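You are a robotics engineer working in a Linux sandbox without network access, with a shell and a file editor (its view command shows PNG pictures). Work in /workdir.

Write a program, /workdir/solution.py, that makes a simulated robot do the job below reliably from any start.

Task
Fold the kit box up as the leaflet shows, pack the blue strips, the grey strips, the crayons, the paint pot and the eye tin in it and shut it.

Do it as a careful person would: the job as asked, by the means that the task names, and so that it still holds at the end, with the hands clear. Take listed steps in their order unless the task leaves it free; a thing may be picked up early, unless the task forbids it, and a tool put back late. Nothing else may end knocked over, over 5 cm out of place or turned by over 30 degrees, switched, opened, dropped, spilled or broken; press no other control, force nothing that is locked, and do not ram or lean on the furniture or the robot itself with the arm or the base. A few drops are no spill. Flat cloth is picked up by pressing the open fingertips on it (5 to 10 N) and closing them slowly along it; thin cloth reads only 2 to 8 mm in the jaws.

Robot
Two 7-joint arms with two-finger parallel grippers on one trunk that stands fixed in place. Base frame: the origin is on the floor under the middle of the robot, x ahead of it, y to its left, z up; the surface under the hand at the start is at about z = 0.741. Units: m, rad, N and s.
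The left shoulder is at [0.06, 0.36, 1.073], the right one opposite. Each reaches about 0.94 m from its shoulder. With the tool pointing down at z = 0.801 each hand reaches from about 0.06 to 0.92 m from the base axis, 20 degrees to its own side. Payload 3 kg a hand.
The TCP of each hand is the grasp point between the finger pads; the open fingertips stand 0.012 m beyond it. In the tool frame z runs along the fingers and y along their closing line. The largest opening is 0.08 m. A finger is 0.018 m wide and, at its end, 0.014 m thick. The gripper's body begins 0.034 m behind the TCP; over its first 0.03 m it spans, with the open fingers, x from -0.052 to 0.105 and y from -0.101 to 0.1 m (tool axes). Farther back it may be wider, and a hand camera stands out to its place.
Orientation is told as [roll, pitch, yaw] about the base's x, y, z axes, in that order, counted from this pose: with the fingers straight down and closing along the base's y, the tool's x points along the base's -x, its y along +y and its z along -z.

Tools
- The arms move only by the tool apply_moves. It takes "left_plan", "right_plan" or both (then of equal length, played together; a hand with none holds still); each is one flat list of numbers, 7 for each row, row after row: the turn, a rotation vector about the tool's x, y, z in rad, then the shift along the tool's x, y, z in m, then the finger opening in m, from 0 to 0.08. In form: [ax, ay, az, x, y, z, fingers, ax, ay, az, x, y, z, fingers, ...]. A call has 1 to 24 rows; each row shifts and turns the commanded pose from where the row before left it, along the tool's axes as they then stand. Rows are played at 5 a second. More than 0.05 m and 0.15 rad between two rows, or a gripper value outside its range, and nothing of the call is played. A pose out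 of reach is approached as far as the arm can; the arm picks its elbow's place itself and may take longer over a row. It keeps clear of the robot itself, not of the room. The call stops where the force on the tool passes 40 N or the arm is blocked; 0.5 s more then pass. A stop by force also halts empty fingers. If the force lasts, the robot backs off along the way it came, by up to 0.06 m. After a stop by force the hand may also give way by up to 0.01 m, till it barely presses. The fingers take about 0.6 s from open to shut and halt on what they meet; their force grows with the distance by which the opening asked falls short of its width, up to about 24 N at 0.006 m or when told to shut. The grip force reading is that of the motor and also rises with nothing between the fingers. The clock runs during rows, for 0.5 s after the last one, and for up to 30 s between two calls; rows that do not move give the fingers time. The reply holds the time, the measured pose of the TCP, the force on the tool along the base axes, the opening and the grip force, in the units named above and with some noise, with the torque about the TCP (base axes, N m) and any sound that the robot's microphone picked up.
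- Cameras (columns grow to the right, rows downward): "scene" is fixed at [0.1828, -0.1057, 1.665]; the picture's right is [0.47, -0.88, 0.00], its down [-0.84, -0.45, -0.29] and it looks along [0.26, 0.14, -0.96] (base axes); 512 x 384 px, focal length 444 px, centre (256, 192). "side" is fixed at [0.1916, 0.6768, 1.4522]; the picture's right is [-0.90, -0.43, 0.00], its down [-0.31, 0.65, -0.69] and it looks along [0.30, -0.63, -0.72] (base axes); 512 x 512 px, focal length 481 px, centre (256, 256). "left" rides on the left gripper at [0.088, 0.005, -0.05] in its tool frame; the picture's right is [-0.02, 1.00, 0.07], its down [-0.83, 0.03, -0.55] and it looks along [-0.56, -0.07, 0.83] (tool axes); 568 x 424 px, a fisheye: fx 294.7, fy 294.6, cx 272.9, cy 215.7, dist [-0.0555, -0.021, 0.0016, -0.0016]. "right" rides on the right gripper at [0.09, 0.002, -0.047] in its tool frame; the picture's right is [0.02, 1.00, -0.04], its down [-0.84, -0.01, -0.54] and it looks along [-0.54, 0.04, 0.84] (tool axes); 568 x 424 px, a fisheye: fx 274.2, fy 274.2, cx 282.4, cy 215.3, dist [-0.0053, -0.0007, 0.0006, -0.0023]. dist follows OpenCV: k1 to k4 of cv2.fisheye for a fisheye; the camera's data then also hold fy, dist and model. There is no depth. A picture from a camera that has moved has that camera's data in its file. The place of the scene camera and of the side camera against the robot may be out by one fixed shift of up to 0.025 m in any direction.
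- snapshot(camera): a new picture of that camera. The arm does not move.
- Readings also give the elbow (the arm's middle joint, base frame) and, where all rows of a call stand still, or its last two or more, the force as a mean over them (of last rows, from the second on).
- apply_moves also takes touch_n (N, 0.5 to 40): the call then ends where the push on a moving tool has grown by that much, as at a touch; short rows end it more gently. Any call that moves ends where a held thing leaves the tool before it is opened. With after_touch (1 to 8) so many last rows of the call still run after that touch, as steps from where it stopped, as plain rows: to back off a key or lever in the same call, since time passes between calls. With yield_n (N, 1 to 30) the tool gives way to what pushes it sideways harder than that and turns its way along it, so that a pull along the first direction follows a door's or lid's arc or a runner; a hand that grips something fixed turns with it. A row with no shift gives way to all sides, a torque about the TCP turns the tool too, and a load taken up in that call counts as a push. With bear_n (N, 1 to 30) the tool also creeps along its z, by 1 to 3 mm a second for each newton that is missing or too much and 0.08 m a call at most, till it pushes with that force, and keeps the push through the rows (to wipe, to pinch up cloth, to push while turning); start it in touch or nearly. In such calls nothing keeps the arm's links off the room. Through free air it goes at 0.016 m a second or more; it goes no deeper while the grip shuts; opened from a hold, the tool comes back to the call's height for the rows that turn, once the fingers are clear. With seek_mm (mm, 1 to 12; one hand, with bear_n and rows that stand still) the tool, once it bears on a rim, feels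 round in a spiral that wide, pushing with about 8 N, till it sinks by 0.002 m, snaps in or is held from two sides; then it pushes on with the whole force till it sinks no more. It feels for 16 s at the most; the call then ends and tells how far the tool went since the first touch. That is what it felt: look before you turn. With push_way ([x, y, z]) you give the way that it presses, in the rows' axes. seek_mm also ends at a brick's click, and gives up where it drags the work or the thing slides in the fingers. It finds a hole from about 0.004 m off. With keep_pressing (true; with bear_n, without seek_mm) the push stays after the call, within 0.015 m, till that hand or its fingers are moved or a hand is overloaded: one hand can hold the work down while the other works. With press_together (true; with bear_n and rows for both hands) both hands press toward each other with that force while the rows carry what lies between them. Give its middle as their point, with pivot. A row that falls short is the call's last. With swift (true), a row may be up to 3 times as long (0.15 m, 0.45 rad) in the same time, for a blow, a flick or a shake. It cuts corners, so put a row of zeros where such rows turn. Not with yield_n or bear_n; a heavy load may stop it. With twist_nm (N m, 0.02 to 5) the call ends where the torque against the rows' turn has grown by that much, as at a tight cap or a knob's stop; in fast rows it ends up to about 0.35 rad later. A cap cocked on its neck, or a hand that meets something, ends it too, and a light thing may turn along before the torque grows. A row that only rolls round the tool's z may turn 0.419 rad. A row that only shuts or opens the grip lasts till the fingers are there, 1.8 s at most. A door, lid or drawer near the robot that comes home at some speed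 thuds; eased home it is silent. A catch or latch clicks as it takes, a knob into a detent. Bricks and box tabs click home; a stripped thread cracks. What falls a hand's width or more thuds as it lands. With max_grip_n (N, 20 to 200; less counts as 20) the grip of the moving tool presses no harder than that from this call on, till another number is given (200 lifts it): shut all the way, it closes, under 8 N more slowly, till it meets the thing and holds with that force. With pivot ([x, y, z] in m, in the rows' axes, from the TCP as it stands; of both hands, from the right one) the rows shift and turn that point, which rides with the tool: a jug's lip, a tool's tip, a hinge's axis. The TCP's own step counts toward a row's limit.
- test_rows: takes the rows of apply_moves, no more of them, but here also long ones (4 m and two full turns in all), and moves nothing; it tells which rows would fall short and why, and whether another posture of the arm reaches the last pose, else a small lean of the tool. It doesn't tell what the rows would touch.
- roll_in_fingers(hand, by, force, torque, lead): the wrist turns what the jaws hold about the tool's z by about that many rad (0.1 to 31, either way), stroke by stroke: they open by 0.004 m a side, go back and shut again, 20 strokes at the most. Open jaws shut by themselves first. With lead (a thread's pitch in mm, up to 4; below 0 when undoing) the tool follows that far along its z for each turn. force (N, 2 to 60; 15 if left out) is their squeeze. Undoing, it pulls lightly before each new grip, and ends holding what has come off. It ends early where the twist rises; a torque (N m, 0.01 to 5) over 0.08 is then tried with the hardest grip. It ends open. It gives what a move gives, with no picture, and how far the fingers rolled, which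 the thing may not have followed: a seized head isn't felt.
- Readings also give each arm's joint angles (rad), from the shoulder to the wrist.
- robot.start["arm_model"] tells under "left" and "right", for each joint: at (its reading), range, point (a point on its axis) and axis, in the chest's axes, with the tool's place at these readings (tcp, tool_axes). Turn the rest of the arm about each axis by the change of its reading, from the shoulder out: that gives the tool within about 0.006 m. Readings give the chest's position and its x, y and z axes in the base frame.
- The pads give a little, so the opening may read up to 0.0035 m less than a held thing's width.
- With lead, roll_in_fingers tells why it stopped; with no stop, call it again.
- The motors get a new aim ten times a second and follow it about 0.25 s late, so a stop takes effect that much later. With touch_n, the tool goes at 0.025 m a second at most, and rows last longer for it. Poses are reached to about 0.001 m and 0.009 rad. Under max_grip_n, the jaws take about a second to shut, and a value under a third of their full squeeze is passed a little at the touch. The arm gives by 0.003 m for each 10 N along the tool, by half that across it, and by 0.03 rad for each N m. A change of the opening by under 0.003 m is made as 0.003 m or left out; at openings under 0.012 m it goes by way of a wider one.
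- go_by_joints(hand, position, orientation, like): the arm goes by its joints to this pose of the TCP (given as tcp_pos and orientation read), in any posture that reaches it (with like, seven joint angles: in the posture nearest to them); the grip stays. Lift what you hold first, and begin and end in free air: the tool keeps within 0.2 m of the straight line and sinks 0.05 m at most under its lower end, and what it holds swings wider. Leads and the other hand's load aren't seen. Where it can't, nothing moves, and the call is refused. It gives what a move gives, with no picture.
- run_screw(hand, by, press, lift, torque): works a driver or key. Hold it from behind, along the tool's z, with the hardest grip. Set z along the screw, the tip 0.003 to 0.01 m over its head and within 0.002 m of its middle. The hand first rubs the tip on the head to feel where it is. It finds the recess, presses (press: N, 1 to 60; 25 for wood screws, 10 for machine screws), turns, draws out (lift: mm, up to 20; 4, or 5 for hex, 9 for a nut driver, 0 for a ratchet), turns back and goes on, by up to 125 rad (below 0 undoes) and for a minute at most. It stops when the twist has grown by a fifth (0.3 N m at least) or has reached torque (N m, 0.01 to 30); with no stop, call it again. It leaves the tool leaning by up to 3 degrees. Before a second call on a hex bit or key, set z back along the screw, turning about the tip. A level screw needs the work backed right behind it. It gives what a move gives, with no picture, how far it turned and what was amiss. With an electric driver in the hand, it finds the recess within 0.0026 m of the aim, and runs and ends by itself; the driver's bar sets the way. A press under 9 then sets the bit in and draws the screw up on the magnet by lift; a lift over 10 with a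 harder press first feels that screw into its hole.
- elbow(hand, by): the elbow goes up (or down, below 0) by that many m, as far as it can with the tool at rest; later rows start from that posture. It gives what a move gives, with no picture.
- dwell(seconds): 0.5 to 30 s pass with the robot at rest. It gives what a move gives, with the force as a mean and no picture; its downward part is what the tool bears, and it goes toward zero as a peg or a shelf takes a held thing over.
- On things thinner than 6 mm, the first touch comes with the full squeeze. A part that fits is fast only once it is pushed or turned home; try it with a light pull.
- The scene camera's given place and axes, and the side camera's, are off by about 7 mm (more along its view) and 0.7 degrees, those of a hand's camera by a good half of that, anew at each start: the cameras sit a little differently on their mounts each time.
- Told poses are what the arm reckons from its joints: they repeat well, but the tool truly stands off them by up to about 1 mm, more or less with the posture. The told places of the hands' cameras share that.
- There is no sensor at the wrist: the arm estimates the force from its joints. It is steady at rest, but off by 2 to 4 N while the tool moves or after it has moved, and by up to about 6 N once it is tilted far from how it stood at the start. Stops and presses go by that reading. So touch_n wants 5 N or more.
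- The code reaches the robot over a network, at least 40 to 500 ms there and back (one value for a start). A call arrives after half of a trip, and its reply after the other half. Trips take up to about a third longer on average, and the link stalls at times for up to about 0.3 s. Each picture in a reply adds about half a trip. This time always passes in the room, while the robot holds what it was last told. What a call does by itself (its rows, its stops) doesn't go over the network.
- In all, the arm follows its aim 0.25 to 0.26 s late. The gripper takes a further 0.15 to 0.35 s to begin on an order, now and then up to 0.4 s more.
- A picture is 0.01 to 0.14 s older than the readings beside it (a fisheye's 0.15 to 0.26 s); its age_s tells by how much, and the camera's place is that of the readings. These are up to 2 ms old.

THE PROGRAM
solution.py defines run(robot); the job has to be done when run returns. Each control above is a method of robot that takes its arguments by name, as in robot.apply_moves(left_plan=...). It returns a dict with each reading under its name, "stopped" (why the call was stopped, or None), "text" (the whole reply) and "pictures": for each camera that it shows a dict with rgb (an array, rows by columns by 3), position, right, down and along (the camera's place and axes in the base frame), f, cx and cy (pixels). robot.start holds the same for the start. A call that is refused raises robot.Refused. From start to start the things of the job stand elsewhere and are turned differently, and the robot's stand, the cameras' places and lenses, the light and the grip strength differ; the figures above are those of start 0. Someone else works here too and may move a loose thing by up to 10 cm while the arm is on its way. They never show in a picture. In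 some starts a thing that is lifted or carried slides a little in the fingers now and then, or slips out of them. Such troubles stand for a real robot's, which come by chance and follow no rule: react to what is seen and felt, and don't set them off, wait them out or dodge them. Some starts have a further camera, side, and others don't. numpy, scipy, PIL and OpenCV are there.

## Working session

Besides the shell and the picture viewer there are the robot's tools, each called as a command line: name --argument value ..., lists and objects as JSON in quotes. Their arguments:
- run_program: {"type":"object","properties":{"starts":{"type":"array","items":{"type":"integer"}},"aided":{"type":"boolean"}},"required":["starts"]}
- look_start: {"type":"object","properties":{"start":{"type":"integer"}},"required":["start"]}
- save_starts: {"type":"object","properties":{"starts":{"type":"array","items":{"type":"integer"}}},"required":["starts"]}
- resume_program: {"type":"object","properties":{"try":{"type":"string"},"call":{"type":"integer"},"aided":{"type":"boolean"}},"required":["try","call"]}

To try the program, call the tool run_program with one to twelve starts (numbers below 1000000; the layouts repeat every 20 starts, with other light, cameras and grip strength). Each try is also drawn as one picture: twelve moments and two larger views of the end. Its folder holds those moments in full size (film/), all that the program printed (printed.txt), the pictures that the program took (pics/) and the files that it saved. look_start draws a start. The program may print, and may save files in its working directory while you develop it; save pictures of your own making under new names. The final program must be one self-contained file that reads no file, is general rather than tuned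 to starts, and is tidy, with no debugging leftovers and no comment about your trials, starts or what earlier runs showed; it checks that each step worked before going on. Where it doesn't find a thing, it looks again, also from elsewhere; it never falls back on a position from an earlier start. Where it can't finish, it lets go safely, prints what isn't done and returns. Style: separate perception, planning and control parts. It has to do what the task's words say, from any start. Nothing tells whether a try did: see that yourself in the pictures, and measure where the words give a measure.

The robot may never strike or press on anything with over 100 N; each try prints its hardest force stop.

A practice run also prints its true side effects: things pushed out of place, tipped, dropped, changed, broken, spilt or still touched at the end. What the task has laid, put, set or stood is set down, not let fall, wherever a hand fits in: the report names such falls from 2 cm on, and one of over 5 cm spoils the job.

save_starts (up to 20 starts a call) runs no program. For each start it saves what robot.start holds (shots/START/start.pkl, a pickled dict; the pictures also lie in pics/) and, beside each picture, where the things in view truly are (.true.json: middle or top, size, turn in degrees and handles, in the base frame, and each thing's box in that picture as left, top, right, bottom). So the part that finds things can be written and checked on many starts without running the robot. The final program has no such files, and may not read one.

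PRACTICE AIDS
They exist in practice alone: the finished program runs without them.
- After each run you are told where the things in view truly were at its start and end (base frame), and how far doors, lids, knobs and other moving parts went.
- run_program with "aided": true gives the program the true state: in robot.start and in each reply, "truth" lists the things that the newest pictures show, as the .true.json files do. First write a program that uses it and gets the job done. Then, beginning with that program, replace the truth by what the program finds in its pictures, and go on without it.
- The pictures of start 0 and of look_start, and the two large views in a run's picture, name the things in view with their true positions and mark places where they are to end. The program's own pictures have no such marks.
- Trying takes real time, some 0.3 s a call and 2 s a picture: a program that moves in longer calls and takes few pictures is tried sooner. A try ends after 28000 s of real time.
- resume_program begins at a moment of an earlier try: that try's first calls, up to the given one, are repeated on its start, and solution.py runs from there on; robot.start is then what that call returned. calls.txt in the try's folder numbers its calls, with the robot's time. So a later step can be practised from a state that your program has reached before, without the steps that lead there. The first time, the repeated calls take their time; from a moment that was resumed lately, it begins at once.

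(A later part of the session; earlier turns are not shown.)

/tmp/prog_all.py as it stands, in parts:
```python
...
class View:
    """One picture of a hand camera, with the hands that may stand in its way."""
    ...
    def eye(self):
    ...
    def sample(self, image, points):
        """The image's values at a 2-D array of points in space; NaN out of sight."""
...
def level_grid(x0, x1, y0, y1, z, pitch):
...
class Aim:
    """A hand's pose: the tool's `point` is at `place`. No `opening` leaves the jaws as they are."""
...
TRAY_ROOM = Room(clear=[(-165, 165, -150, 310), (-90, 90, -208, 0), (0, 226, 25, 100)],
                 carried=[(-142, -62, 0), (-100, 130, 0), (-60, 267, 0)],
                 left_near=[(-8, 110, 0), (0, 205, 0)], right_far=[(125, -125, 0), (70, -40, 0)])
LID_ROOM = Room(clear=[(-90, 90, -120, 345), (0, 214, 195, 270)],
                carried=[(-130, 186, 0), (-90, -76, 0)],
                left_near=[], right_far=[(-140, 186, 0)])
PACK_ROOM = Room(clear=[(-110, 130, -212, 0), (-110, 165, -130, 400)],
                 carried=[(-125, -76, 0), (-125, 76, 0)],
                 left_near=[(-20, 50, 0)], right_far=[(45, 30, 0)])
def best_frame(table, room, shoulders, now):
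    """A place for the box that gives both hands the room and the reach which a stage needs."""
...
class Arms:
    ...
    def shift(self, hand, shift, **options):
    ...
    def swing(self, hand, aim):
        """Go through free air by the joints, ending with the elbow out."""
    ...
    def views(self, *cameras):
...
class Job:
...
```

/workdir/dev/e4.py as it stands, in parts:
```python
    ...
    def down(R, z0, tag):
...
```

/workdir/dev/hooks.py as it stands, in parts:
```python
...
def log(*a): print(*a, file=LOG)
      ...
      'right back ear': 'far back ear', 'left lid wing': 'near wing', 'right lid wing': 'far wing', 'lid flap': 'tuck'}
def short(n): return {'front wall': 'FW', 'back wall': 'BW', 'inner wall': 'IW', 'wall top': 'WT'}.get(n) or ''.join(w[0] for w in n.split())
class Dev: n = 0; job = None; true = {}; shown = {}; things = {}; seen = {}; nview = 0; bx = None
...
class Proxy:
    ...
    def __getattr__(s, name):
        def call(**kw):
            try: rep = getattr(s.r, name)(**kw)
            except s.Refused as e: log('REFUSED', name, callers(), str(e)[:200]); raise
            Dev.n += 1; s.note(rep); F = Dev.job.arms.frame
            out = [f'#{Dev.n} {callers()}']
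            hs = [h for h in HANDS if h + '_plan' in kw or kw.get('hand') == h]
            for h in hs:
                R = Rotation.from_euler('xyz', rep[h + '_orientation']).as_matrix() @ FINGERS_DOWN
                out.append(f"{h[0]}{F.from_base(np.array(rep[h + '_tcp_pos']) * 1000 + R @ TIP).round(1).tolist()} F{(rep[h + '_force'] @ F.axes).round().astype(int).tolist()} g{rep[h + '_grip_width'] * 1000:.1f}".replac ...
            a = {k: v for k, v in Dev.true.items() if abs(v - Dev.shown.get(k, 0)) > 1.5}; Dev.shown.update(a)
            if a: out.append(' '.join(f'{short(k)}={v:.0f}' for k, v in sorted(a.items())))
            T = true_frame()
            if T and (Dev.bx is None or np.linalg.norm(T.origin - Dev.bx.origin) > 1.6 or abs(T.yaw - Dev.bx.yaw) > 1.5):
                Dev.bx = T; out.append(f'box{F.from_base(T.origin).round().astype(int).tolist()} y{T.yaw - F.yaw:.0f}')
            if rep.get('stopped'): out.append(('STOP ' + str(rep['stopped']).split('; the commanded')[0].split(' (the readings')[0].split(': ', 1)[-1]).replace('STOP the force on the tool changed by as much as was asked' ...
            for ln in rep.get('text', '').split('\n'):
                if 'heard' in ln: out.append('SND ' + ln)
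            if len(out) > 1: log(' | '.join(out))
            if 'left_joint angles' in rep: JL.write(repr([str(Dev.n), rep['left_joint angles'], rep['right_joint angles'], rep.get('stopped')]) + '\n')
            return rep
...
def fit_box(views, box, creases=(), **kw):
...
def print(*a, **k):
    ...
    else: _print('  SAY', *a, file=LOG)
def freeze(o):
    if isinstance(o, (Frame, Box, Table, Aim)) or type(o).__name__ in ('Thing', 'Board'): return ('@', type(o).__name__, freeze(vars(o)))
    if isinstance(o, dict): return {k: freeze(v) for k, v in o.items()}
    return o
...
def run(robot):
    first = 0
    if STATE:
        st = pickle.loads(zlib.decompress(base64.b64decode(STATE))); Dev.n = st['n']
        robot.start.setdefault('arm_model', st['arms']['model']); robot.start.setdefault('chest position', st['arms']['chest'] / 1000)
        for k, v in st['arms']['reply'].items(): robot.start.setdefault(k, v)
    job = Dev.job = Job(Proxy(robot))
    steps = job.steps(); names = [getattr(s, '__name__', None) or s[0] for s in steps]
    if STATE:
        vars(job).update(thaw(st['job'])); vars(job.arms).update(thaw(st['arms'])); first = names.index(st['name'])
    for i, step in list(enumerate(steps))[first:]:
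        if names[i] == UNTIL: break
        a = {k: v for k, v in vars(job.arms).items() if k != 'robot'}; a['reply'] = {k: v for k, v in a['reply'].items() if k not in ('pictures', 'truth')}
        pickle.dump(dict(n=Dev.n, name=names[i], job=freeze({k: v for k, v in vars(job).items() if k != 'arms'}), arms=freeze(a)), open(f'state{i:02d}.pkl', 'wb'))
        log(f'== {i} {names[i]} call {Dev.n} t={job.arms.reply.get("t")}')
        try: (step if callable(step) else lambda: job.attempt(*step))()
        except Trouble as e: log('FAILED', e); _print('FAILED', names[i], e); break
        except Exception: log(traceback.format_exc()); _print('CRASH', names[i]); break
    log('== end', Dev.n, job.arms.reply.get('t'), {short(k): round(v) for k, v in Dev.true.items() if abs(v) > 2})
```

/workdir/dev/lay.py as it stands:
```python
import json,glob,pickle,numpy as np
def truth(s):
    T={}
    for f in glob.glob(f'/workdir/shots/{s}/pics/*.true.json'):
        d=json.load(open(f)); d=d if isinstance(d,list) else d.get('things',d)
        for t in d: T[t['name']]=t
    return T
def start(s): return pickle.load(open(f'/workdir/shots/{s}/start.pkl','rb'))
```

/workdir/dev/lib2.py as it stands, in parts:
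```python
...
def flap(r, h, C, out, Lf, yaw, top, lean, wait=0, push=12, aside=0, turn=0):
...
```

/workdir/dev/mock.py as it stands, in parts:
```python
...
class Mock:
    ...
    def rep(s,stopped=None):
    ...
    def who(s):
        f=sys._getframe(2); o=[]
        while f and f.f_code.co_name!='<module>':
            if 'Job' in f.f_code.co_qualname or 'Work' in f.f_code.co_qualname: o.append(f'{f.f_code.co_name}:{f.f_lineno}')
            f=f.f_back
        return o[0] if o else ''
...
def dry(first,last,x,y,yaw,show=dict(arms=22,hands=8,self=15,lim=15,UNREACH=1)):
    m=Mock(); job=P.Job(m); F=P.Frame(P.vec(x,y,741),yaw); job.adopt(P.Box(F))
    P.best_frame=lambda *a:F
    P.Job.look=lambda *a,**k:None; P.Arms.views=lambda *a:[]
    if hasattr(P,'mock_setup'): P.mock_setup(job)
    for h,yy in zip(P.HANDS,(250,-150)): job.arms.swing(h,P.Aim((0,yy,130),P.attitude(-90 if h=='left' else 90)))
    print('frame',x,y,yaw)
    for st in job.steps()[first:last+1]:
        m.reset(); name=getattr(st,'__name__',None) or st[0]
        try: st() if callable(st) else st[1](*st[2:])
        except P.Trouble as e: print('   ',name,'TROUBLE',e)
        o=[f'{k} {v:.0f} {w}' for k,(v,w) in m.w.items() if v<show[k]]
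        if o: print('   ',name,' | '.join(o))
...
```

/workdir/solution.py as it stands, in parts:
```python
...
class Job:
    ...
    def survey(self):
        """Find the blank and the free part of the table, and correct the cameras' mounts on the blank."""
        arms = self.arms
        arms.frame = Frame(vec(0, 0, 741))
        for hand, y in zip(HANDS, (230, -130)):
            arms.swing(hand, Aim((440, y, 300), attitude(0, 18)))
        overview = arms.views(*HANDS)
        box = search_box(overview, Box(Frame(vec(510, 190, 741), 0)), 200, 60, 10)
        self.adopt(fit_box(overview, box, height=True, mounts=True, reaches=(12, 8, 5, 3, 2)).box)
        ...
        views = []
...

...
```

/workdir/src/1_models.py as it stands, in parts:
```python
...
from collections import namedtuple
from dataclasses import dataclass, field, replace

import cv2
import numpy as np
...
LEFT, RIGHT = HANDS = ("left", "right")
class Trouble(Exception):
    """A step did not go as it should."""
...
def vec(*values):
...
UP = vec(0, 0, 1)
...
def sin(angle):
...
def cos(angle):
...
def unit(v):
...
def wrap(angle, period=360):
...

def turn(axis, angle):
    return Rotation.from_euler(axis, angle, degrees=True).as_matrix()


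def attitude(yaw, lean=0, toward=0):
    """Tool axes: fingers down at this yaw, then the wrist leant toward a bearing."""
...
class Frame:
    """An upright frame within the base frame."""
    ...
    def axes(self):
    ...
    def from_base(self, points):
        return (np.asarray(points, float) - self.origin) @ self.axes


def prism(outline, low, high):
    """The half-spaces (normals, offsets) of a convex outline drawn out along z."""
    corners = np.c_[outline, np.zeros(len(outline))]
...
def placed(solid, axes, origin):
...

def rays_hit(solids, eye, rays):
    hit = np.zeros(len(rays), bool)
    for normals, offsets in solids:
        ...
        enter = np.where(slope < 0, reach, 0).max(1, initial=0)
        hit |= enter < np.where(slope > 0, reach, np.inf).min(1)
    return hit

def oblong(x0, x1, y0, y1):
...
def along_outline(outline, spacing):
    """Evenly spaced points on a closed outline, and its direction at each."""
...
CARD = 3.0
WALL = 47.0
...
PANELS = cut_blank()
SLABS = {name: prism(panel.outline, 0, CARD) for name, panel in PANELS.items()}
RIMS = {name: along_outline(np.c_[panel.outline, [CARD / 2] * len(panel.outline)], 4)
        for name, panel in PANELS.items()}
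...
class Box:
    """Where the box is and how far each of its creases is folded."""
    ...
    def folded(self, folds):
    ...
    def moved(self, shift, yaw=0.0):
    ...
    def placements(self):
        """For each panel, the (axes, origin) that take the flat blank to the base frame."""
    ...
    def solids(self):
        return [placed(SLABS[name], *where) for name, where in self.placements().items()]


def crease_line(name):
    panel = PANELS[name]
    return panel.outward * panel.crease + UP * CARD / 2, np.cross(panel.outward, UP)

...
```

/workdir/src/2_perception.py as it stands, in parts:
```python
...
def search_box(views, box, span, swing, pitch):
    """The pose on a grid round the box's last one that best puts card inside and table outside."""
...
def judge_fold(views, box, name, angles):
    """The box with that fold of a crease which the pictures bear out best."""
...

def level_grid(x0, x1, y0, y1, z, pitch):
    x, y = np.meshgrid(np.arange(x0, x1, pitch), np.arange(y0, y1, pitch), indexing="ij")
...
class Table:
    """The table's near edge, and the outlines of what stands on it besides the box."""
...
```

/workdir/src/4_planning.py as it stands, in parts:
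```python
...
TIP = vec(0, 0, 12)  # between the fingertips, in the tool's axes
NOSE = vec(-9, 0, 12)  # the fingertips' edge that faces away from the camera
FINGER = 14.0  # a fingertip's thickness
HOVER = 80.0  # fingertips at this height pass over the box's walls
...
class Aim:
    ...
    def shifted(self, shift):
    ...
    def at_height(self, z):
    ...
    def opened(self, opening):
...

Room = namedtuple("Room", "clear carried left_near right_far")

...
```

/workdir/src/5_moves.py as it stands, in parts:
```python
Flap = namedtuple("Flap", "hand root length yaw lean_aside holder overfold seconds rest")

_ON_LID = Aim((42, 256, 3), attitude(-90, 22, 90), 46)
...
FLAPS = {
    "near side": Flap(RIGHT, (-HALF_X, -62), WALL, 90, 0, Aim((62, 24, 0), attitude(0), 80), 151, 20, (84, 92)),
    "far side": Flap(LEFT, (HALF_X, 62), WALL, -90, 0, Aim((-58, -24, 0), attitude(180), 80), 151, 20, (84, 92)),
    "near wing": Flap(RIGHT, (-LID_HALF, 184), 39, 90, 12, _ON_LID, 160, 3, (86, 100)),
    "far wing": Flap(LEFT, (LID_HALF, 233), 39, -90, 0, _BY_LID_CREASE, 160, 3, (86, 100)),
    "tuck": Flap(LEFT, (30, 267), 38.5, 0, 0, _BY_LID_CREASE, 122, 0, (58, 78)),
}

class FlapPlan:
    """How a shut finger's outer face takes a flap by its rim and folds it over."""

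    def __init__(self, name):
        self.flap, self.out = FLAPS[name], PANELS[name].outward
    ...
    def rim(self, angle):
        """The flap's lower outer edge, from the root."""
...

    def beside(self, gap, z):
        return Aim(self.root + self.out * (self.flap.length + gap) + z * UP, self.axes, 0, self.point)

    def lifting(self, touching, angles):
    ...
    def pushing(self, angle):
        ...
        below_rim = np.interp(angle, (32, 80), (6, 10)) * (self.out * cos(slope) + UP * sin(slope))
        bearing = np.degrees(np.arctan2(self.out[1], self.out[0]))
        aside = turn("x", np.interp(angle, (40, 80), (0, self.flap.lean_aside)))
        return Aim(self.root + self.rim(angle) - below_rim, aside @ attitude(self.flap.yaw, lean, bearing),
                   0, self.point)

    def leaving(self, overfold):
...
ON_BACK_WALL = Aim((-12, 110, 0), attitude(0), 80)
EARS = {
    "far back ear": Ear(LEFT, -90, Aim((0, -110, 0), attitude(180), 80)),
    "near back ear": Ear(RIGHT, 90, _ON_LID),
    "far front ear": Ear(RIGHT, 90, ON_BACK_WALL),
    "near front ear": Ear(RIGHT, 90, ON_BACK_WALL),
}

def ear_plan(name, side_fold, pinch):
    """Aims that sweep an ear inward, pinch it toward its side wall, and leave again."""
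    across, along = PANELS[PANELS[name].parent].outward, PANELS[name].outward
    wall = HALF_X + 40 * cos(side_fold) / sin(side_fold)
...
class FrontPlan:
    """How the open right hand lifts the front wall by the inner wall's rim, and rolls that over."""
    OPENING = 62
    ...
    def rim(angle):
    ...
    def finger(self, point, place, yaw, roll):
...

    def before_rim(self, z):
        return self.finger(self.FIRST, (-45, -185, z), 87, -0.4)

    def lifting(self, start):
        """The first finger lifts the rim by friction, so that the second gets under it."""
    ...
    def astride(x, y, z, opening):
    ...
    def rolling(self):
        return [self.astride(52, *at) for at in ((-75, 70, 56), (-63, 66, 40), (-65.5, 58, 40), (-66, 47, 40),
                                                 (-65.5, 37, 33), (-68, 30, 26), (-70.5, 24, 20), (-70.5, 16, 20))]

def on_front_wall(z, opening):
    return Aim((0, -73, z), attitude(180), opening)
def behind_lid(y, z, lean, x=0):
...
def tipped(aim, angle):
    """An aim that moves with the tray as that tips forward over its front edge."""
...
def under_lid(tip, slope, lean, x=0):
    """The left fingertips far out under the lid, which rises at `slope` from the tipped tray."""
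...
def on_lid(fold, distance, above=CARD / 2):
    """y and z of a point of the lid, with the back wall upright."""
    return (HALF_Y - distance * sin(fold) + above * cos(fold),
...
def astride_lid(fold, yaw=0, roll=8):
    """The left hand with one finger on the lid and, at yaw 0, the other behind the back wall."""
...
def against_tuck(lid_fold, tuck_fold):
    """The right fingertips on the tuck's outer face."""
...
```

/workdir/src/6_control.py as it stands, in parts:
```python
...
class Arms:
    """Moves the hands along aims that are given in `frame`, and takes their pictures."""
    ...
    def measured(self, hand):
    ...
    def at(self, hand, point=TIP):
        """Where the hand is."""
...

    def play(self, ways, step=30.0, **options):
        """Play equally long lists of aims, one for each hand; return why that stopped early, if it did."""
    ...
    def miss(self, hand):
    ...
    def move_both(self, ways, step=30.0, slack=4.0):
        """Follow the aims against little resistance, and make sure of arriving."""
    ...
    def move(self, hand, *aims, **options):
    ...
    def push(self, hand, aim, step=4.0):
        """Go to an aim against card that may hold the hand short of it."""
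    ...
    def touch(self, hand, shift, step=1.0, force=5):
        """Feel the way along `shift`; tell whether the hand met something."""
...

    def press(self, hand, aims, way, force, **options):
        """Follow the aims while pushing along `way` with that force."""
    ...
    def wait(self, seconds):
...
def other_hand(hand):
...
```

View /tmp/a.png

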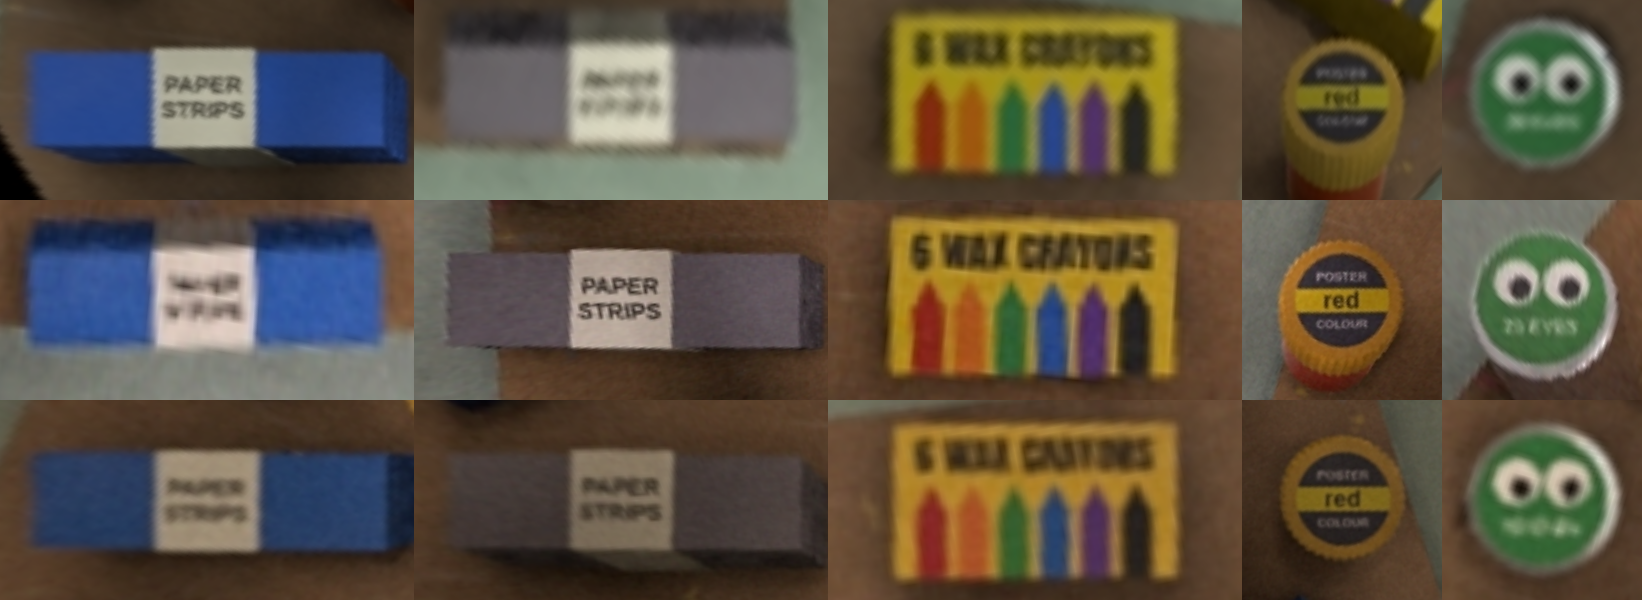

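```bash
cd /workdir && cat >> src/1_models.py <<'E'

# -------------------------------------------------------- the things to pack

Kind = namedtuple("Kind", "size round ground prints")

WHITE, INK, YELLOW = (205, 195, 175), (40, 36, 30), (205, 160, 35)
WAX = (160, 40, 35), (200, 110, 30), (60, 120, 55), (45, 80, 150), (100, 50, 125), INK
LABEL = [(WHITE, -15.3, 15.3, -20, 20), ((140, 132, 120), -12, 12, -6.5, 6.5)]

# A print is a colour with (x0, x1, y0, y1) of an oblong or (x, y, radius) of a disc.
KINDS = {
    "blue strips": Kind((107, 29.7, 18.5), False, (40, 75, 150), LABEL),
    "grey strips": Kind((107, 29.7, 18.5), False, (105, 95, 98), LABEL),
    "crayons": Kind((85, 46, 18), False, YELLOW, [
        ((100, 80, 30), -36, 36, 9.5, 20),
        *((colour, 12.3 * k - 35, 12.3 * k - 26.5, -30, 3) for k, colour in enumerate(WAX))]),
    "paint pot": Kind((37, 37, 34.5), True, (185, 125, 35), [((78, 66, 66), 0, 0, 14.3), (YELLOW, -14, 14, -4, 4)]),
    "eye tin": Kind((45, 45, 22), True, (150, 155, 140), [
        ((50, 120, 60), 0, 0, 19.7), ((115, 155, 110), -11, 11, -10, -6),
        *((colour, x, 4.5, radius) for x in (-7.7, 7.7) for colour, radius in ((WHITE, 6.7), (INK, 3)))]),
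}


@dataclass(frozen=True)
class Thing:
    """A thing to pack: the middle and the axes of its top in the base frame, and its scale."""
    name: str
    top: np.ndarray
    axes: np.ndarray
    scale: float = 1.0

    @property
    def size(self):
        return np.multiply(KINDS[self.name].size, (self.scale, self.scale, 1))

    @property
    def yaw(self):
        return bearing(self.axes[:, 0])

    def changed(self, by):
        """Shifted, turned about its own axes and scaled by seven numbers."""
        return Thing(self.name, self.top + self.axes @ by[:3],
                     self.axes @ Rotation.from_rotvec(np.radians(by[3:6])).as_matrix(), self.scale + by[6])

    def distance(self, points):
        """How far the points lie outside its outline, seen from above."""
        offsets, half = np.abs((points - self.top) @ turn("z", self.yaw))[..., :2], self.size[:2] / 2
        if KINDS[self.name].round:
            return np.linalg.norm(offsets, axis=-1) - half[0]
        return (offsets - half).max(-1)

E
python3 - <<'E'
p='/workdir/src/1_models.py'; s=open(p).read()
s=s.replace('''def turn(axis, angle):''','''def bearing(direction):
    return np.degrees(np.arctan2(direction[1], direction[0]))


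def turn(axis, angle):''')
open(p,'w').write(s)
p='/workdir/src/5_moves.py'; s=open(p).read()
s=s.replace('''        bearing = np.degrees(np.arctan2(self.out[1], self.out[0]))
''','').replace('''        return Aim(self.root + self.rim(angle) - below_rim, aside @ attitude(self.flap.yaw, lean, bearing),
                   0, self.point)''','''        axes = aside @ attitude(self.flap.yaw, lean, bearing(self.out))
        return Aim(self.root + self.rim(angle) - below_rim, axes, 0, self.point)''')
open(p,'w').write(s)
E
cat > src/3_things.py <<'E'

def printed_top(name, points):
    """The colours of a thing's top at points in its own frame, and which of the points lie on it."""
    kind, x, y = KINDS[name], points[..., 0], points[..., 1]
    colours = np.full(points.shape, kind.ground, np.float32)
    for colour, *shape in kind.prints:
        if len(shape) == 3:
            depth = shape[2] - np.hypot(x - shape[0], y - shape[1])
        else:
            depth = np.minimum.reduce([x - shape[0], shape[1] - x, y - shape[2], shape[3] - y])
        colours += np.clip(0.5 + depth / 2.5, 0, 1)[..., None] * (colour - colours)
    return colours, Thing(name, vec(0, 0, 0), np.eye(3)).distance(points) < -0.5


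def shades(colours):
    return np.log(np.nan_to_num(colours, nan=90) + 20)


def pattern(colours, mask, blur):
    """The shades within the mask, blurred, as a unit vector that ignores brightness."""
    weight = np.repeat(mask[..., None], 3, 2).astype(np.float32)
    values = cv2.GaussianBlur(shades(colours) * weight, (0, 0), blur)[mask] / cv2.GaussianBlur(weight, (0, 0), blur)[mask]
    return unit((values - values.mean()).ravel())


def likely_places(view, name, grid, count):
    """The poses on a level grid at which the picture looks most like the thing's top."""
    colours = view.sample(cv2.GaussianBlur(view.rgb, (0, 0), 1), grid)
    image, pitch = shades(colours), grid[1, 0, 0] - grid[0, 0, 0]
    half = pitch * np.ceil(np.hypot(*KINDS[name].size[:2]) / 2 / pitch)
    patch = level_grid(-half, half + 1, -half, half + 1, 0, pitch)
    yaws, scores = np.arange(0, 360, 10), []
    for yaw in yaws:
        drawn, mask = printed_top(name, patch @ turn("z", yaw))
        kernel = np.zeros_like(drawn)
        kernel[mask] = pattern(drawn, mask, 0.7).reshape(-1, 3)
        match = sum(cv2.filter2D(image[..., k], -1, kernel[..., k]) for k in range(3))
        total, squares = (cv2.filter2D((image ** power).sum(2), -1, mask.astype(np.float32)) for power in (1, 2))
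        scores.append(match / np.sqrt(squares - total ** 2 / (3 * mask.sum()) + 0.03 * mask.sum()))
    best = np.max(scores, 0) * np.isfinite(colours[..., 0])
    peaks = sorted(zip(*np.nonzero(best == ndimage.maximum_filter(best, 15))), key=lambda at: -best[at])
    return [Thing(name, grid[at], turn("z", yaws[np.argmax(scores, 0)[at]])) for at in peaks[:count]]


FREE = vec(30, 30, 30, 2, 2, 30, 0.3)  # doubts about a thing's shift, turn and scale
ON_ITS_LEVEL = vec(30, 30, 0, 0, 0, 30, 0)
IN_THE_JAWS = vec(30, 3, 5, 0, 30, 5, 0)


def fit_thing(views, thing, doubt):
    """Fit the print on a thing's top to the pictures; return the thing and the likeness (up to 1)."""
    length, width, _ = np.ceil(np.divide(KINDS[thing.name].size, 2))
    patch = level_grid(-length, length + 1, -width, width + 1, 0, 1)
    drawn, on_top = printed_top(thing.name, patch)
    steps = np.diag([0.4, 0.4, 0.4, 1, 1, 1, 0.01])[doubt > 0]
    prior, total = np.diag(0.03 * (steps.sum(1) / doubt[doubt > 0]) ** 2), np.zeros(len(steps))

    def points(guess):
        return guess.top + guess.scale * patch @ guess.axes.T

    def in_sight(view):
        hidden = rays_hit(view.hands, view.eye, (points(thing) - view.eye).reshape(-1, 3), 0.9)
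        return on_top & np.isfinite(view.sample(view.brightness, points(thing))) & ~hidden.reshape(on_top.shape)

    def seen(guess):
        return np.concatenate([pattern(view.sample(view.rgb, points(guess)), mask, blur) for view, mask in masks])

    for blur in (4, 2, 0.8):
        masks = [(view, mask) for view, mask in zip(views, map(in_sight, views)) if mask.sum() > 0.6 * on_top.sum()]
        if not masks:
            return thing, 0.0
        wanted = np.concatenate([pattern(drawn, mask, blur) for _, mask in masks])
        for _ in range(6):
            slopes = np.array([seen(thing.changed(step)) - seen(thing.changed(-step)) for step in steps]) / 2
            change = np.linalg.solve(slopes @ slopes.T + prior, slopes @ (wanted - seen(thing)) - prior @ total)
            change /= max(1, np.abs(change).max() / 8)
            thing, total = thing.changed(change @ steps), total + change
    return thing, float(wanted @ seen(thing)) / len(masks)


def find_thing(views, name, grid):
    """Search the pictures for a thing, whose top is about on the grid; return the best fit."""
    guesses = [guess for view in views for guess in likely_places(view, name, grid, 2)]
    fits = [fit_thing(views, guess, FREE) for guess in guesses]
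    return max(fits, key=lambda fit: fit[1] - 3 * max(abs(fit[0].scale - 1) - 0.12, 0))

E
python3 - <<'E'
p='/workdir/src/1_models.py'; s=open(p).read()
s=s.replace('''def rays_hit(solids, eye, rays):
''','''def rays_hit(solids, eye, rays, within=np.inf):
    """Which rays meet a solid within that multiple of their length."""
''').replace('np.where(slope > 0, reach, np.inf).min(1)','np.where(slope > 0, reach, np.inf).min(1, initial=within)')
open(p,'w').write(s)
E
cat > dev/items.py <<'E'

def _items(self):
    arms = self.arms; arms.frame = Frame(vec(0, 0, self.box.frame.origin[2]))
    for room in (TRAY_ROOM, LID_ROOM, PACK_ROOM): best_frame(self.table, room, arms.shoulders, self.box.frame)
    arms.swing(LEFT, Aim((450, 380, 200), attitude(-90)))
    arms.swing(RIGHT, Aim((420, -20, 160), attitude(90, 18, -90)))
    arms.views(RIGHT)
    arms.shift(RIGHT, (120, 0, 0)); arms.views(RIGHT)
Job.items = _items
Job.steps = lambda self: [self.survey, self.items]
E
./mk with=items; cd dev; python3 - <<'E'
from prog import *
from lay import *
import time
for s in range(0,20,4):
    S=start(s); T=truth(s); v=View('right',S['pictures']['right'],[],np.zeros(7)); o=[]; t0=time.time()
    for n in KINDS:
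        t=T[n]; g=level_grid(280,700,-380,100,t['foot_top_z'][1]*1000,2)
        f=[fit_thing([v],x,FREE*(1,1,0,0,0,1,1)) for x in likely_places(v,n,g,3)]
        o.append(' '.join('%.0f:%.2f'%(np.linalg.norm(x.top[:2]-np.array(t['centre'][:2])*1000),l) for x,l in f))
    print(s,' | '.join(o),round(time.time()-t0,1))
E
```

```text
0 6:0.98 74:0.44 78:0.31 | 7:0.96 69:0.82 250:0.79 | 83:0.71 65:0.68 75:0.64 | 8:0.94 65:0.79 63:0.79 | 6:0.85 178:0.44 204:0.43 4.1
4 5:0.99 55:0.52 78:0.43 | 5:0.96 49:0.69 235:0.47 | 5:0.88 57:0.62 114:0.73 | 5:0.92 37:0.82 50:0.79 | 4:0.87 218:0.47 272:0.45 4.1
8 3:0.99 60:0.59 67:0.56 | 3:0.97 175:0.70 65:0.70 | 3:0.85 107:0.74 58:0.72 | 2:0.87 115:0.81 78:0.79 | 3:0.84 268:0.00 255:0.00 3.9
12 8:0.98 90:0.37 62:0.41 | 9:0.95 75:0.79 86:0.70 | 112:0.62 64:0.59 176:0.70 | 9:0.92 84:0.79 34:0.64 | 9:0.87 257:0.34 216:0.32 4.2
16 0:0.97 57:0.42 76:0.34 | 1:0.91 219:0.67 51:0.62 | 92:0.69 117:0.69 135:0.68 | 2:0.94 71:0.78 176:0.77 | 2:0.82 280:0.38 270:0.38 4.2
```

```bash
cd /workdir/dev && python3 - <<'E'
from prog import *
from lay import *
acc={n:[] for n in KINDS}
for s in range(20):
    S=start(s); T=truth(s); v=View('right',S['pictures']['right'],[],np.zeros(7))
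    for n in KINDS:
        if n not in T: continue
        t=T[n]; x=Thing(n,np.r_[np.array(t['centre'][:2])*1000,t['foot_top_z'][1]*1000],turn('z',t['yaw']))
        x,l=fit_thing([v],x,FREE*(1,1,0,0,0,1,1))
        if l<.8: continue
        hx=62 if not KINDS[n].round else 30; P=level_grid(-hx,hx,-30,30,0,.4).transpose(1,0,2)[::-1]
        acc[n].append((v.sample(v.rgb,x.top+x.scale*P@x.axes.T),P,x.size[0]/t['size'][0]/1000))
top=[];bot=[]
for n,a in acc.items():
    m=np.nanmedian([x[0] for x in a],0); P=a[0][1]; d,k=printed_top(n,P); top.append(m); bot.append(d*k[...,None])
    print(n,len(a),np.median([x[2] for x in a]).round(3),[(c,np.median(m[k&(np.abs(d-c).sum(2)<1)],0).round().astype(int).tolist()) for c in [KINDS[n].ground]+[p[0] for p in KINDS[n].prints]])
cv2.imwrite('/tmp/a.png',np.vstack([np.hstack(top),np.hstack(bot)])[...,::-1])
E
```

```text
blue strips 20 0.989 [((40, 75, 150), [50, 78, 124]), ((205, 195, 175), [187, 173, 148]), ((140, 132, 120), [137, 124, 103])]
grey strips 20 0.981 [((105, 95, 98), [101, 89, 86]), ((205, 195, 175), [193, 176, 149]), ((140, 132, 120), [139, 126, 107])]
crayons 9 0.997 [((205, 160, 35), [188, 156, 60]), ((100, 80, 30), [108, 90, 49]), ((160, 40, 35), [147, 61, 49]), ((200, 110, 30), [184, 98, 51]), ((60, 120, 55), [72, 113, 57]), ((45, 80, 150), [61, 83, 131]), ((100, 50, 125), [100, 65, 107]), ((40, 36, 30), [61, 54, 42])]
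paint pot 19 0.988 [((185, 125, 35), [161, 120, 63]), ((78, 66, 66), [81, 69, 59]), ((205, 160, 35), [169, 143, 50])]
eye tin 15 0.978 [((150, 155, 140), [131, 131, 112]), ((50, 120, 60), [56, 102, 53]), ((115, 155, 110), [115, 145, 102]), ((205, 195, 175), [192, 189, 172]), ((40, 36, 30), [43, 40, 34]), ((205, 195, 175), [192, 189, 172]), ((40, 36, 30), [43, 40, 34])][ WARN:0@7.638] global loadsave.cpp:1063 imwrite_ Unsupported depth image for selected encoder is fallbacked to CV_8U.
```

View /tmp/a.png

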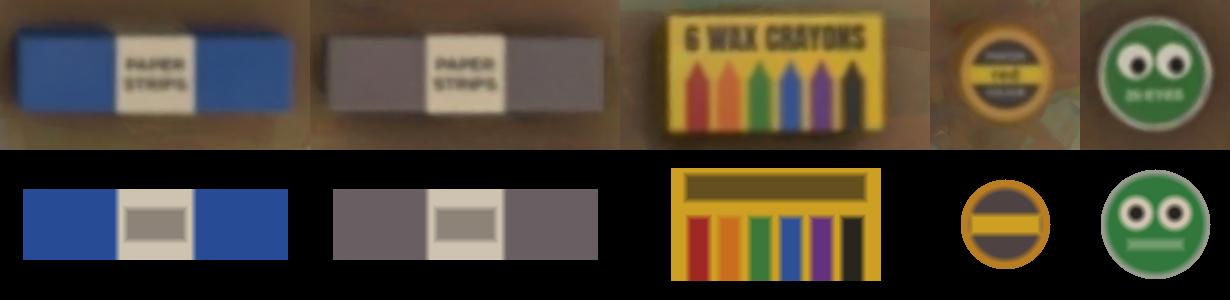

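```bash
cd /workdir && python3 - <<'E'
p='/workdir/src/1_models.py'; s=open(p).read()
a=s.index('WHITE, INK, YELLOW ='); b=s.index('@dataclass(frozen=True)\nclass Thing')
s=s[:a]+'''WHITE, INK, YELLOW = (195, 182, 160), (45, 40, 35), (190, 155, 55)
WAX = (145, 55, 45), (185, 100, 50), (70, 115, 55), (55, 80, 135), (100, 60, 110), INK
LABEL = [(WHITE, -15.1, 15.1, -20, 20), ((140, 128, 110), -12, 12, -7, 7)]

# A print is a colour with (x0, x1, y0, y1) of an oblong or (x, y, radius) of a disc.
KINDS = {
    "blue strips": Kind((107, 29.7, 18.5), False, (48, 78, 130), LABEL),
    "grey strips": Kind((107, 29.7, 18.5), False, (100, 90, 90), LABEL),
    "crayons": Kind((85, 46, 18), False, YELLOW, [
        ((105, 88, 48), -36, 36, 9, 19.5),
        *((colour, 12.3 * k - 35.2, 12.3 * k - 26.3, -30, 2.5) for k, colour in enumerate(WAX))]),
    "paint pot": Kind((37, 37, 34.5), True, (165, 120, 55), [
        ((76, 66, 58), 0, 0, 14.2), ((172, 145, 45), -14.5, 14.5, -4, 4)]),
    "eye tin": Kind((45, 45, 22), True, (150, 150, 130), [
        ((52, 102, 50), 0, 0, 20), ((115, 145, 102), -10.5, 10.5, -11, -5.7),
        *((WHITE, x, 5, 6.9) for x in (-7.5, 7.5)), *((INK, x, 4, 3.1) for x in (-6.7, 8.3))]),
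}


'''+s[b:]
open(p,'w').write(s)
p='/workdir/src/3_things.py'; s=open(p).read()
a=s.index('def pattern('); b=s.index('def likely_places')
s=s[:a]+'''def pattern(colours, mask, blur):
    """The shades within the mask, blurred, as a unit vector that ignores brightness and most of a cast."""
    weight = np.repeat(mask[..., None], 3, 2).astype(np.float32)
    total, share = (cv2.GaussianBlur(image, (0, 0), blur)[mask] for image in (shades(colours) * weight, weight))
    values = total / share
    return unit((values - 0.7 * values.mean(0) - 0.3 * values.mean()).ravel())


'''+s[b:]
s=s.replace('''        total, squares = (cv2.filter2D((image ** power).sum(2), -1, mask.astype(np.float32)) for power in (1, 2))
        scores.append(match / np.sqrt(squares - total ** 2 / (3 * mask.sum()) + 0.03 * mask.sum()))
''','''        mean, square = (cv2.filter2D(image ** power, -1, mask / mask.sum()) for power in (1, 2))
        scores.append(match / np.sqrt(mask.sum() * ((square - mean ** 2).sum(2) + 0.27 * mean.var(2) + 0.03)))
''')
open(p,'w').write(s)
E
cd dev; python3 - <<'E'
from prog import *
from lay import *
R={n:[] for n in KINDS}
for s in range(20):
    S=start(s); T=truth(s); v=View('right',S['pictures']['right'],[],np.zeros(7))
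    for n in KINDS:
        if n not in T: continue
        t=T[n]; g=level_grid(280,700,-380,100,t['foot_top_z'][1]*1000,2); c=np.array(t['centre'])*1000
        vis=np.isfinite(v.sample(v.greenness,c+np.array([[(-25,0,10)]]))).all()
        f=[fit_thing([v],x,FREE*(1,1,0,0,0,1,1)) for x in likely_places(v,n,g,3)]
        f=[(np.linalg.norm(x.top[:2]-c[:2])<15,l-3*max(abs(x.scale-1)-.12,0)) for x,l in f]
        R[n].append((max([l for k,l in f if k],default=0) if vis else np.nan,max([l for k,l in f if not k],default=0)))
for n,r in R.items(): r=np.array(r); print(n,'true',np.sort(r[:,0])[:5],'false',np.sort(r[:,1])[-5:])
E
```

```text
blue strips true [0.96 0.96 0.96 0.96 0.97] false [0.81 0.81 0.82 0.82 0.83]
grey strips true [0.86 0.95 0.96 0.97 0.97] false [0.86 0.86 0.87 0.87 0.87]
crayons true [0.   0.67 0.71 0.83 0.88] false [0.48 0.49 0.5  0.5  0.53]
paint pot true [0.82 0.85 0.86 0.87 0.88] false [0.63 0.66 0.67 0.68 0.69]
eye tin true [0.71 0.73 0.78 0.85 0.87] false [0.31 0.31 0.31 0.31 0.38]
```

```bash
cd /workdir && cp src/7_job.py dev/old_job.py && python3 - <<'E'
p='/workdir/src/3_things.py'; s=open(p).read()
a=s.index('def find_thing')
s=s[:a]+'''ALIKE = {"blue strips": 0.88, "grey strips": 0.88, "crayons": 0.62, "paint pot": 0.75, "eye tin": 0.6}


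def best_match(views, guesses, doubt):
    """The best of the guesses once fitted to the pictures, or None if none is borne out."""
    fits = [fit_thing(views, guess, doubt) for guess in guesses]
    fits = [(thing, likeness) for thing, likeness in fits
            if likeness > ALIKE[thing.name] and abs(thing.scale - 1) < 0.16]
    return max(fits, key=lambda fit: fit[1])[0] if fits else None


def find_thing(views, name, last_seen, grid):
    """Find a thing where it was last seen, or else with its top about on the grid."""
    return (last_seen and best_match(views, [last_seen], FREE)
            or best_match(views, [guess for view in views for guess in likely_places(view, name, grid, 2)], FREE))

'''
open(p,'w').write(s)

p='/workdir/src/2_perception.py'; s=open(p).read()
s=s.replace('''def level_grid(''','''def find_box(views, box, unsure):
    """Find the box at or round its last pose, and measure the `unsure` folds, each among its given angles."""
    def settled(guess):
        guess = fit_box(views, guess, reaches=(8, 4)).box
        for name, angles in unsure.items():
            guess = judge_fold(views, guess, name, angles)
        return fit_box(views, guess, [name for name in unsure if "ear" not in name], reaches=(8, 5, 3, 2))

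    fit = settled(search_box(views, box, 15, 5, 5))
    elsewhere = search_box(views, box, 120, 16, 8)
    if fit.box.frame.is_off(elsewhere.frame, 12, 6):
        other = settled(elsewhere)
        if other.agreeing > 1.2 * fit.agreeing:
            fit = other
    if fit.agreeing < 50 or fit.share < 0.3:
        raise Trouble("the box is not to be seen")
    return fit.box


def level_grid(''')
open(p,'w').write(s)

p='/workdir/src/1_models.py'; s=open(p).read()
s=s.replace('''        return (np.asarray(points, float) - self.origin) @ self.axes
''','''        return (np.asarray(points, float) - self.origin) @ self.axes

    def is_off(self, other, distance, angle):
        return np.linalg.norm((self.origin - other.origin)[:2]) > distance or abs(self.yaw - other.yaw) > angle
''').replace('''        return [placed(SLABS[name], *where) for name, where in self.placements().items()]
''','''        return [placed(SLABS[name], *where) for name, where in self.placements().items()]

    def rim(self):
        """Points along the edges of all panels."""
        return np.concatenate([RIMS[name][0] @ axes.T + origin for name, (axes, origin) in self.placements().items()])
''').replace('''    def distance(self, points):
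        """How far the points lie outside its outline, seen from above."""
        offsets, half = np.abs((points - self.top) @ turn("z", self.yaw))[..., :2], self.size[:2] / 2
        if KINDS[self.name].round:
            return np.linalg.norm(offsets, axis=-1) - half[0]
        return (offsets - half).max(-1)
''','''    def carried(self, start, end):
        """Where it comes to as the hand that holds it goes from one (tcp, axes) to another."""
        spin = end[1] @ start[1].T
        return replace(self, top=end[0] + spin @ (self.top - start[0]), axes=spin @ self.axes)

    def rim(self):
        """Points along the edge of its top."""
        if KINDS[self.name].round:
            outline = np.array([(cos(angle), sin(angle)) for angle in range(0, 360, 6)])
        else:
            outline = along_outline(oblong(-1, 1, -1, 1), 0.05)[0]
        return self.top + (outline * self.size[:2] / 2) @ self.axes[:, :2].T
''')
open(p,'w').write(s)
p='/workdir/src/3_things.py'; s=open(p).read()
s=s.replace('''    return colours, Thing(name, vec(0, 0, 0), np.eye(3)).distance(points) < -0.5
''','''    across = points[..., :2] / (np.divide(kind.size[:2], 2) - 0.5)
    return colours, np.linalg.norm(across, 2 if kind.round else np.inf, axis=-1) < 1
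''')
open(p,'w').write(s)

p='/workdir/src/4_planning.py'; s=open(p).read()
s=s.replace('''FINGER = 14.0''','''HEEL = vec(9, 0, 12)  # their edge that faces it
FINGER = 14.0''')
s=s.replace('''Room = namedtuple''','''def waiting_for(aims):
    """For each hand's aim, a pose above it and toward that hand's end of the box."""
    return {hand: Aim((aim.place[0] / 2, aim.place[1] + 110 * OWN_END[hand], 125), aim.axes)
            for hand, aim in aims.items()}


def looking_down_at(x, y, z):
    """The right hand with its camera nearly over that place."""
    return Aim((x, y + 60, z + 165), attitude(90, 18, -90), 80)


OWN_END = {LEFT: 1, RIGHT: -1}
TABLE_ABOUT = 741.0
OVERVIEW = {LEFT: Aim((440, 230, 300), attitude(0, 18)), RIGHT: Aim((440, -130, 300), attitude(0, 18))}
ROUND_THE_BLANK = [{LEFT: Aim((-20, 190, 130), attitude(0)), RIGHT: Aim((-30, -130, 150), attitude(0))},
                   {LEFT: Aim((0, 170, 170), attitude(90)), RIGHT: Aim((10, -150, 110), attitude(180))},
                   {LEFT: Aim((0, 230, 120), attitude(-90)), RIGHT: Aim((0, -110, 120), attitude(90))}]
OVER_TRAY = {LEFT: Aim((0, 250, 125), attitude(-90)), RIGHT: looking_down_at(0, -60, -10)}
OVER_LID = {**OVER_TRAY, LEFT: Aim((0, 270, 125), attitude(90))}
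BY_OPEN_BOX = {LEFT: Aim((0, 330, 210), attitude(-90, 20, 90)), RIGHT: looking_down_at(0, -20, 0)}
BY_SHUT_BOX = {LEFT: Aim((0, 160, 110), attitude(-90)), RIGHT: Aim((0, -140, 110), attitude(90))}

Room = namedtuple''')
open(p,'w').write(s)

p='/workdir/src/5_moves.py'; s=open(p).read()
s=s.replace('''Flap = namedtuple("Flap", "hand root length yaw lean_aside holder overfold seconds rest")
''','''# A flap is bent to `overfold` for some `seconds`, so that it springs back to about `rest`.
Flap = namedtuple("Flap", "hand root length yaw lean_aside holder overfold seconds rest")
''').replace('(84, 92))','87.5)').replace('(86, 100))','91)').replace('(58, 78))','61)')
s=s.replace('''def ear_plan(name, side_fold, pinch):
    """Aims that sweep an ear inward, pinch it toward its side wall, and leave again."""
''','''def ear_plan(name, side_fold, pinch=16):
    """Aims that sweep an ear inward, pinch it toward its side wall, and leave again.

    After a front ear the side is pushed upright, or the ear's corner would stand in the inner wall's way.
    """
''')
s=s.replace('''

# A flap is bent''','''

def on_blank(yaw):
    """Where the hands press on the blank to feel it or to drag it."""
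    return {LEFT: Aim((np.clip(1.5 * yaw, 0, 50), 205, 0), attitude(-yaw), 30),
            RIGHT: Aim((0, -85, 0), attitude(-yaw), 30)}


# A flap is bent''',1)
s+='''

Grasp = namedtuple("Grasp", "aim leeway tight_side")


def tip_depth(thing):
    """How far the fingertips reach below a thing's top."""
    return min(thing.size[2] - 6, 18)


def plan_grasp(thing, obstacles):
    """The grasp, in the base frame, that keeps the fingers best clear of the obstacle points."""
    if KINDS[thing.name].round:
        options = [(yaw, 0, abs(yaw - 110) / 100) for yaw in range(20, 200, 10)]
    else:
        options = [(100 + wrap(thing.yaw - 100, 180), along, abs(along) / 8) for along in range(-24, 25, 3)]
    grasps = []
    for yaw, along, awkward in options:
        axes = turn("z", yaw)
        place = thing.top + axes @ (along, 0, -tip_depth(thing))
        x, y, z = ((obstacles - place) @ axes).T
        gap = np.abs(y) - thing.size[1] / 2 - np.interp(z, (18, 37, 43, 46), (FINGER, 26, 26, 80))
        beside = (z > -2) & (np.abs(x) < np.where(z < 43, 12, 34))
        left, right = (gap[beside & (side * y > 0)].min(initial=14) for side in (1, -1))
        aim = Aim(place + axes[:, 1] * (left - right) / 4, attitude(yaw), thing.size[1] + (left + right) / 2)
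        grasp = Grasp(aim, min(left, right), axes[:, 1] * (1 if left < right else -1))
        grasps.append((min(grasp.leeway, 9) - awkward, grasp))
    return max(grasps, key=lambda rated: rated[0])[1]


def prying(thing, grasp):
    """The shut fingers, leant so that one edge dips into the gap that is too tight for a grasp."""
    side, gap = grasp.tight_side, FINGER + grasp.leeway
    axes = attitude(bearing(-grasp.aim.axes[:, 0]), 28, bearing(side))
    place = grasp.aim.place + side * ((thing.top - grasp.aim.place) @ side + thing.size[1] / 2 + 0.7 * gap)
    return Aim(place, axes, 0, TIP + FINGER * side @ grasp.aim.axes).at_height(thing.top[2] + 3)


STRIPS_FROM, ELBOW_ROOM = -66, 15


def slot(thing, strips):
    """Where the middle of a thing's top is set down in the box, and the hand's yaw there.

    The bundles of strips lie side by side and carry the crayons and the tin; the pot stands beside them.
    The first bundle is set down ELBOW_ROOM short of its place, which the fingers need at the wall.
    """
    (length, width, height), (_, strip_width, strip_height) = thing.size, strips.size
    x, y, below, yaw = {
        "blue strips": (STRIPS_FROM + ELBOW_ROOM + width / 2, 1.5, 0, 90),
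        "grey strips": (STRIPS_FROM + strip_width + FINGER + 5 + width / 2, 1.5, 0, 90),
        "crayons": (STRIPS_FROM + length / 2, -45 + width / 2, strip_height, 180),
        "paint pot": (46, 20, 0, 180),
        "eye tin": (STRIPS_FROM + strip_width + 10, 32, strip_height, 90),
    }[thing.name]
    return vec(x, y, CARD + below + height), yaw


def lies_inside(thing, box):
    """Whether the thing lies in the box clear of the lid, its wings and its tuck."""
    x, y, z = box.frame.from_base(thing.rim()).T
    return np.abs(x).max() < 74 and y.min() > -64 and y.max() < 73 and z.max() < 54

'''
open(p,'w').write(s)

p='/workdir/src/6_control.py'; s=open(p).read()
s=s.replace('''    def press(self, hand''','''    def lower(self, hand, aim):
        """Go to an aim slowly, and stop at anything in the way."""
        if self.play({hand: [aim]}, 5, touch_n=10):
            raise Trouble("something is in the hand's way")
        if self.miss(hand) > 4:
            self.move(hand, aim, step=5)

    def ease_off(self, hand, shift, opening=None):
        """Move a hand from where it is, whether or not that gets stopped."""
        self.play({hand: [self.at(hand).shifted(shift).opened(opening)]}, 12)
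        self.sent[hand] = self.measured(hand)

    def press(self, hand''')
s=s.replace('''    def play(self''','''    def from_base(self, aim):
        return replace(aim, place=self.frame.from_base(aim.place), axes=self.frame.axes.T @ aim.axes)

    def play(self''')
open(p,'w').write(s)
E
cat > src/7_job.py <<'E'


class Job:
    """What is known of the scene, and the routines that the steps share."""
    TRIES = 4

    def __init__(self, robot):
        self.arms = Arms(robot)
        self.box = self.table = self.room = self.goal = self.holder = None
        self.waits, self.things, self.packed = {}, {}, {}
        self.overfolds = {name: flap.overfold for name, flap in FLAPS.items()}

    def attempt(self, title, undone, act):
        """Act on the parts of a step that `undone` finds left to do, until it finds none."""
        for tries in range(self.TRIES + 1):
            try:
                parts = undone(self)
                if not parts:
                    return
                if tries < self.TRIES:
                    for part in parts:
                        act(self, part)
            except (Trouble, self.arms.robot.Refused) as trouble:
                print(f"{title}: {trouble}")
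                self.back_off()
        raise Trouble(f"could not {title}")

    def back_off(self):
        """Let go, and draw the hands back the way they point."""
        self.release()
        for hand in HANDS:
            now, opening = self.arms.at(hand), self.arms.width(hand) + 6
            backward = -now.axes[:, 2]
            if now.place[2] < 120 or backward[2] < 0.8:
                self.arms.ease_off(hand, 0, opening)
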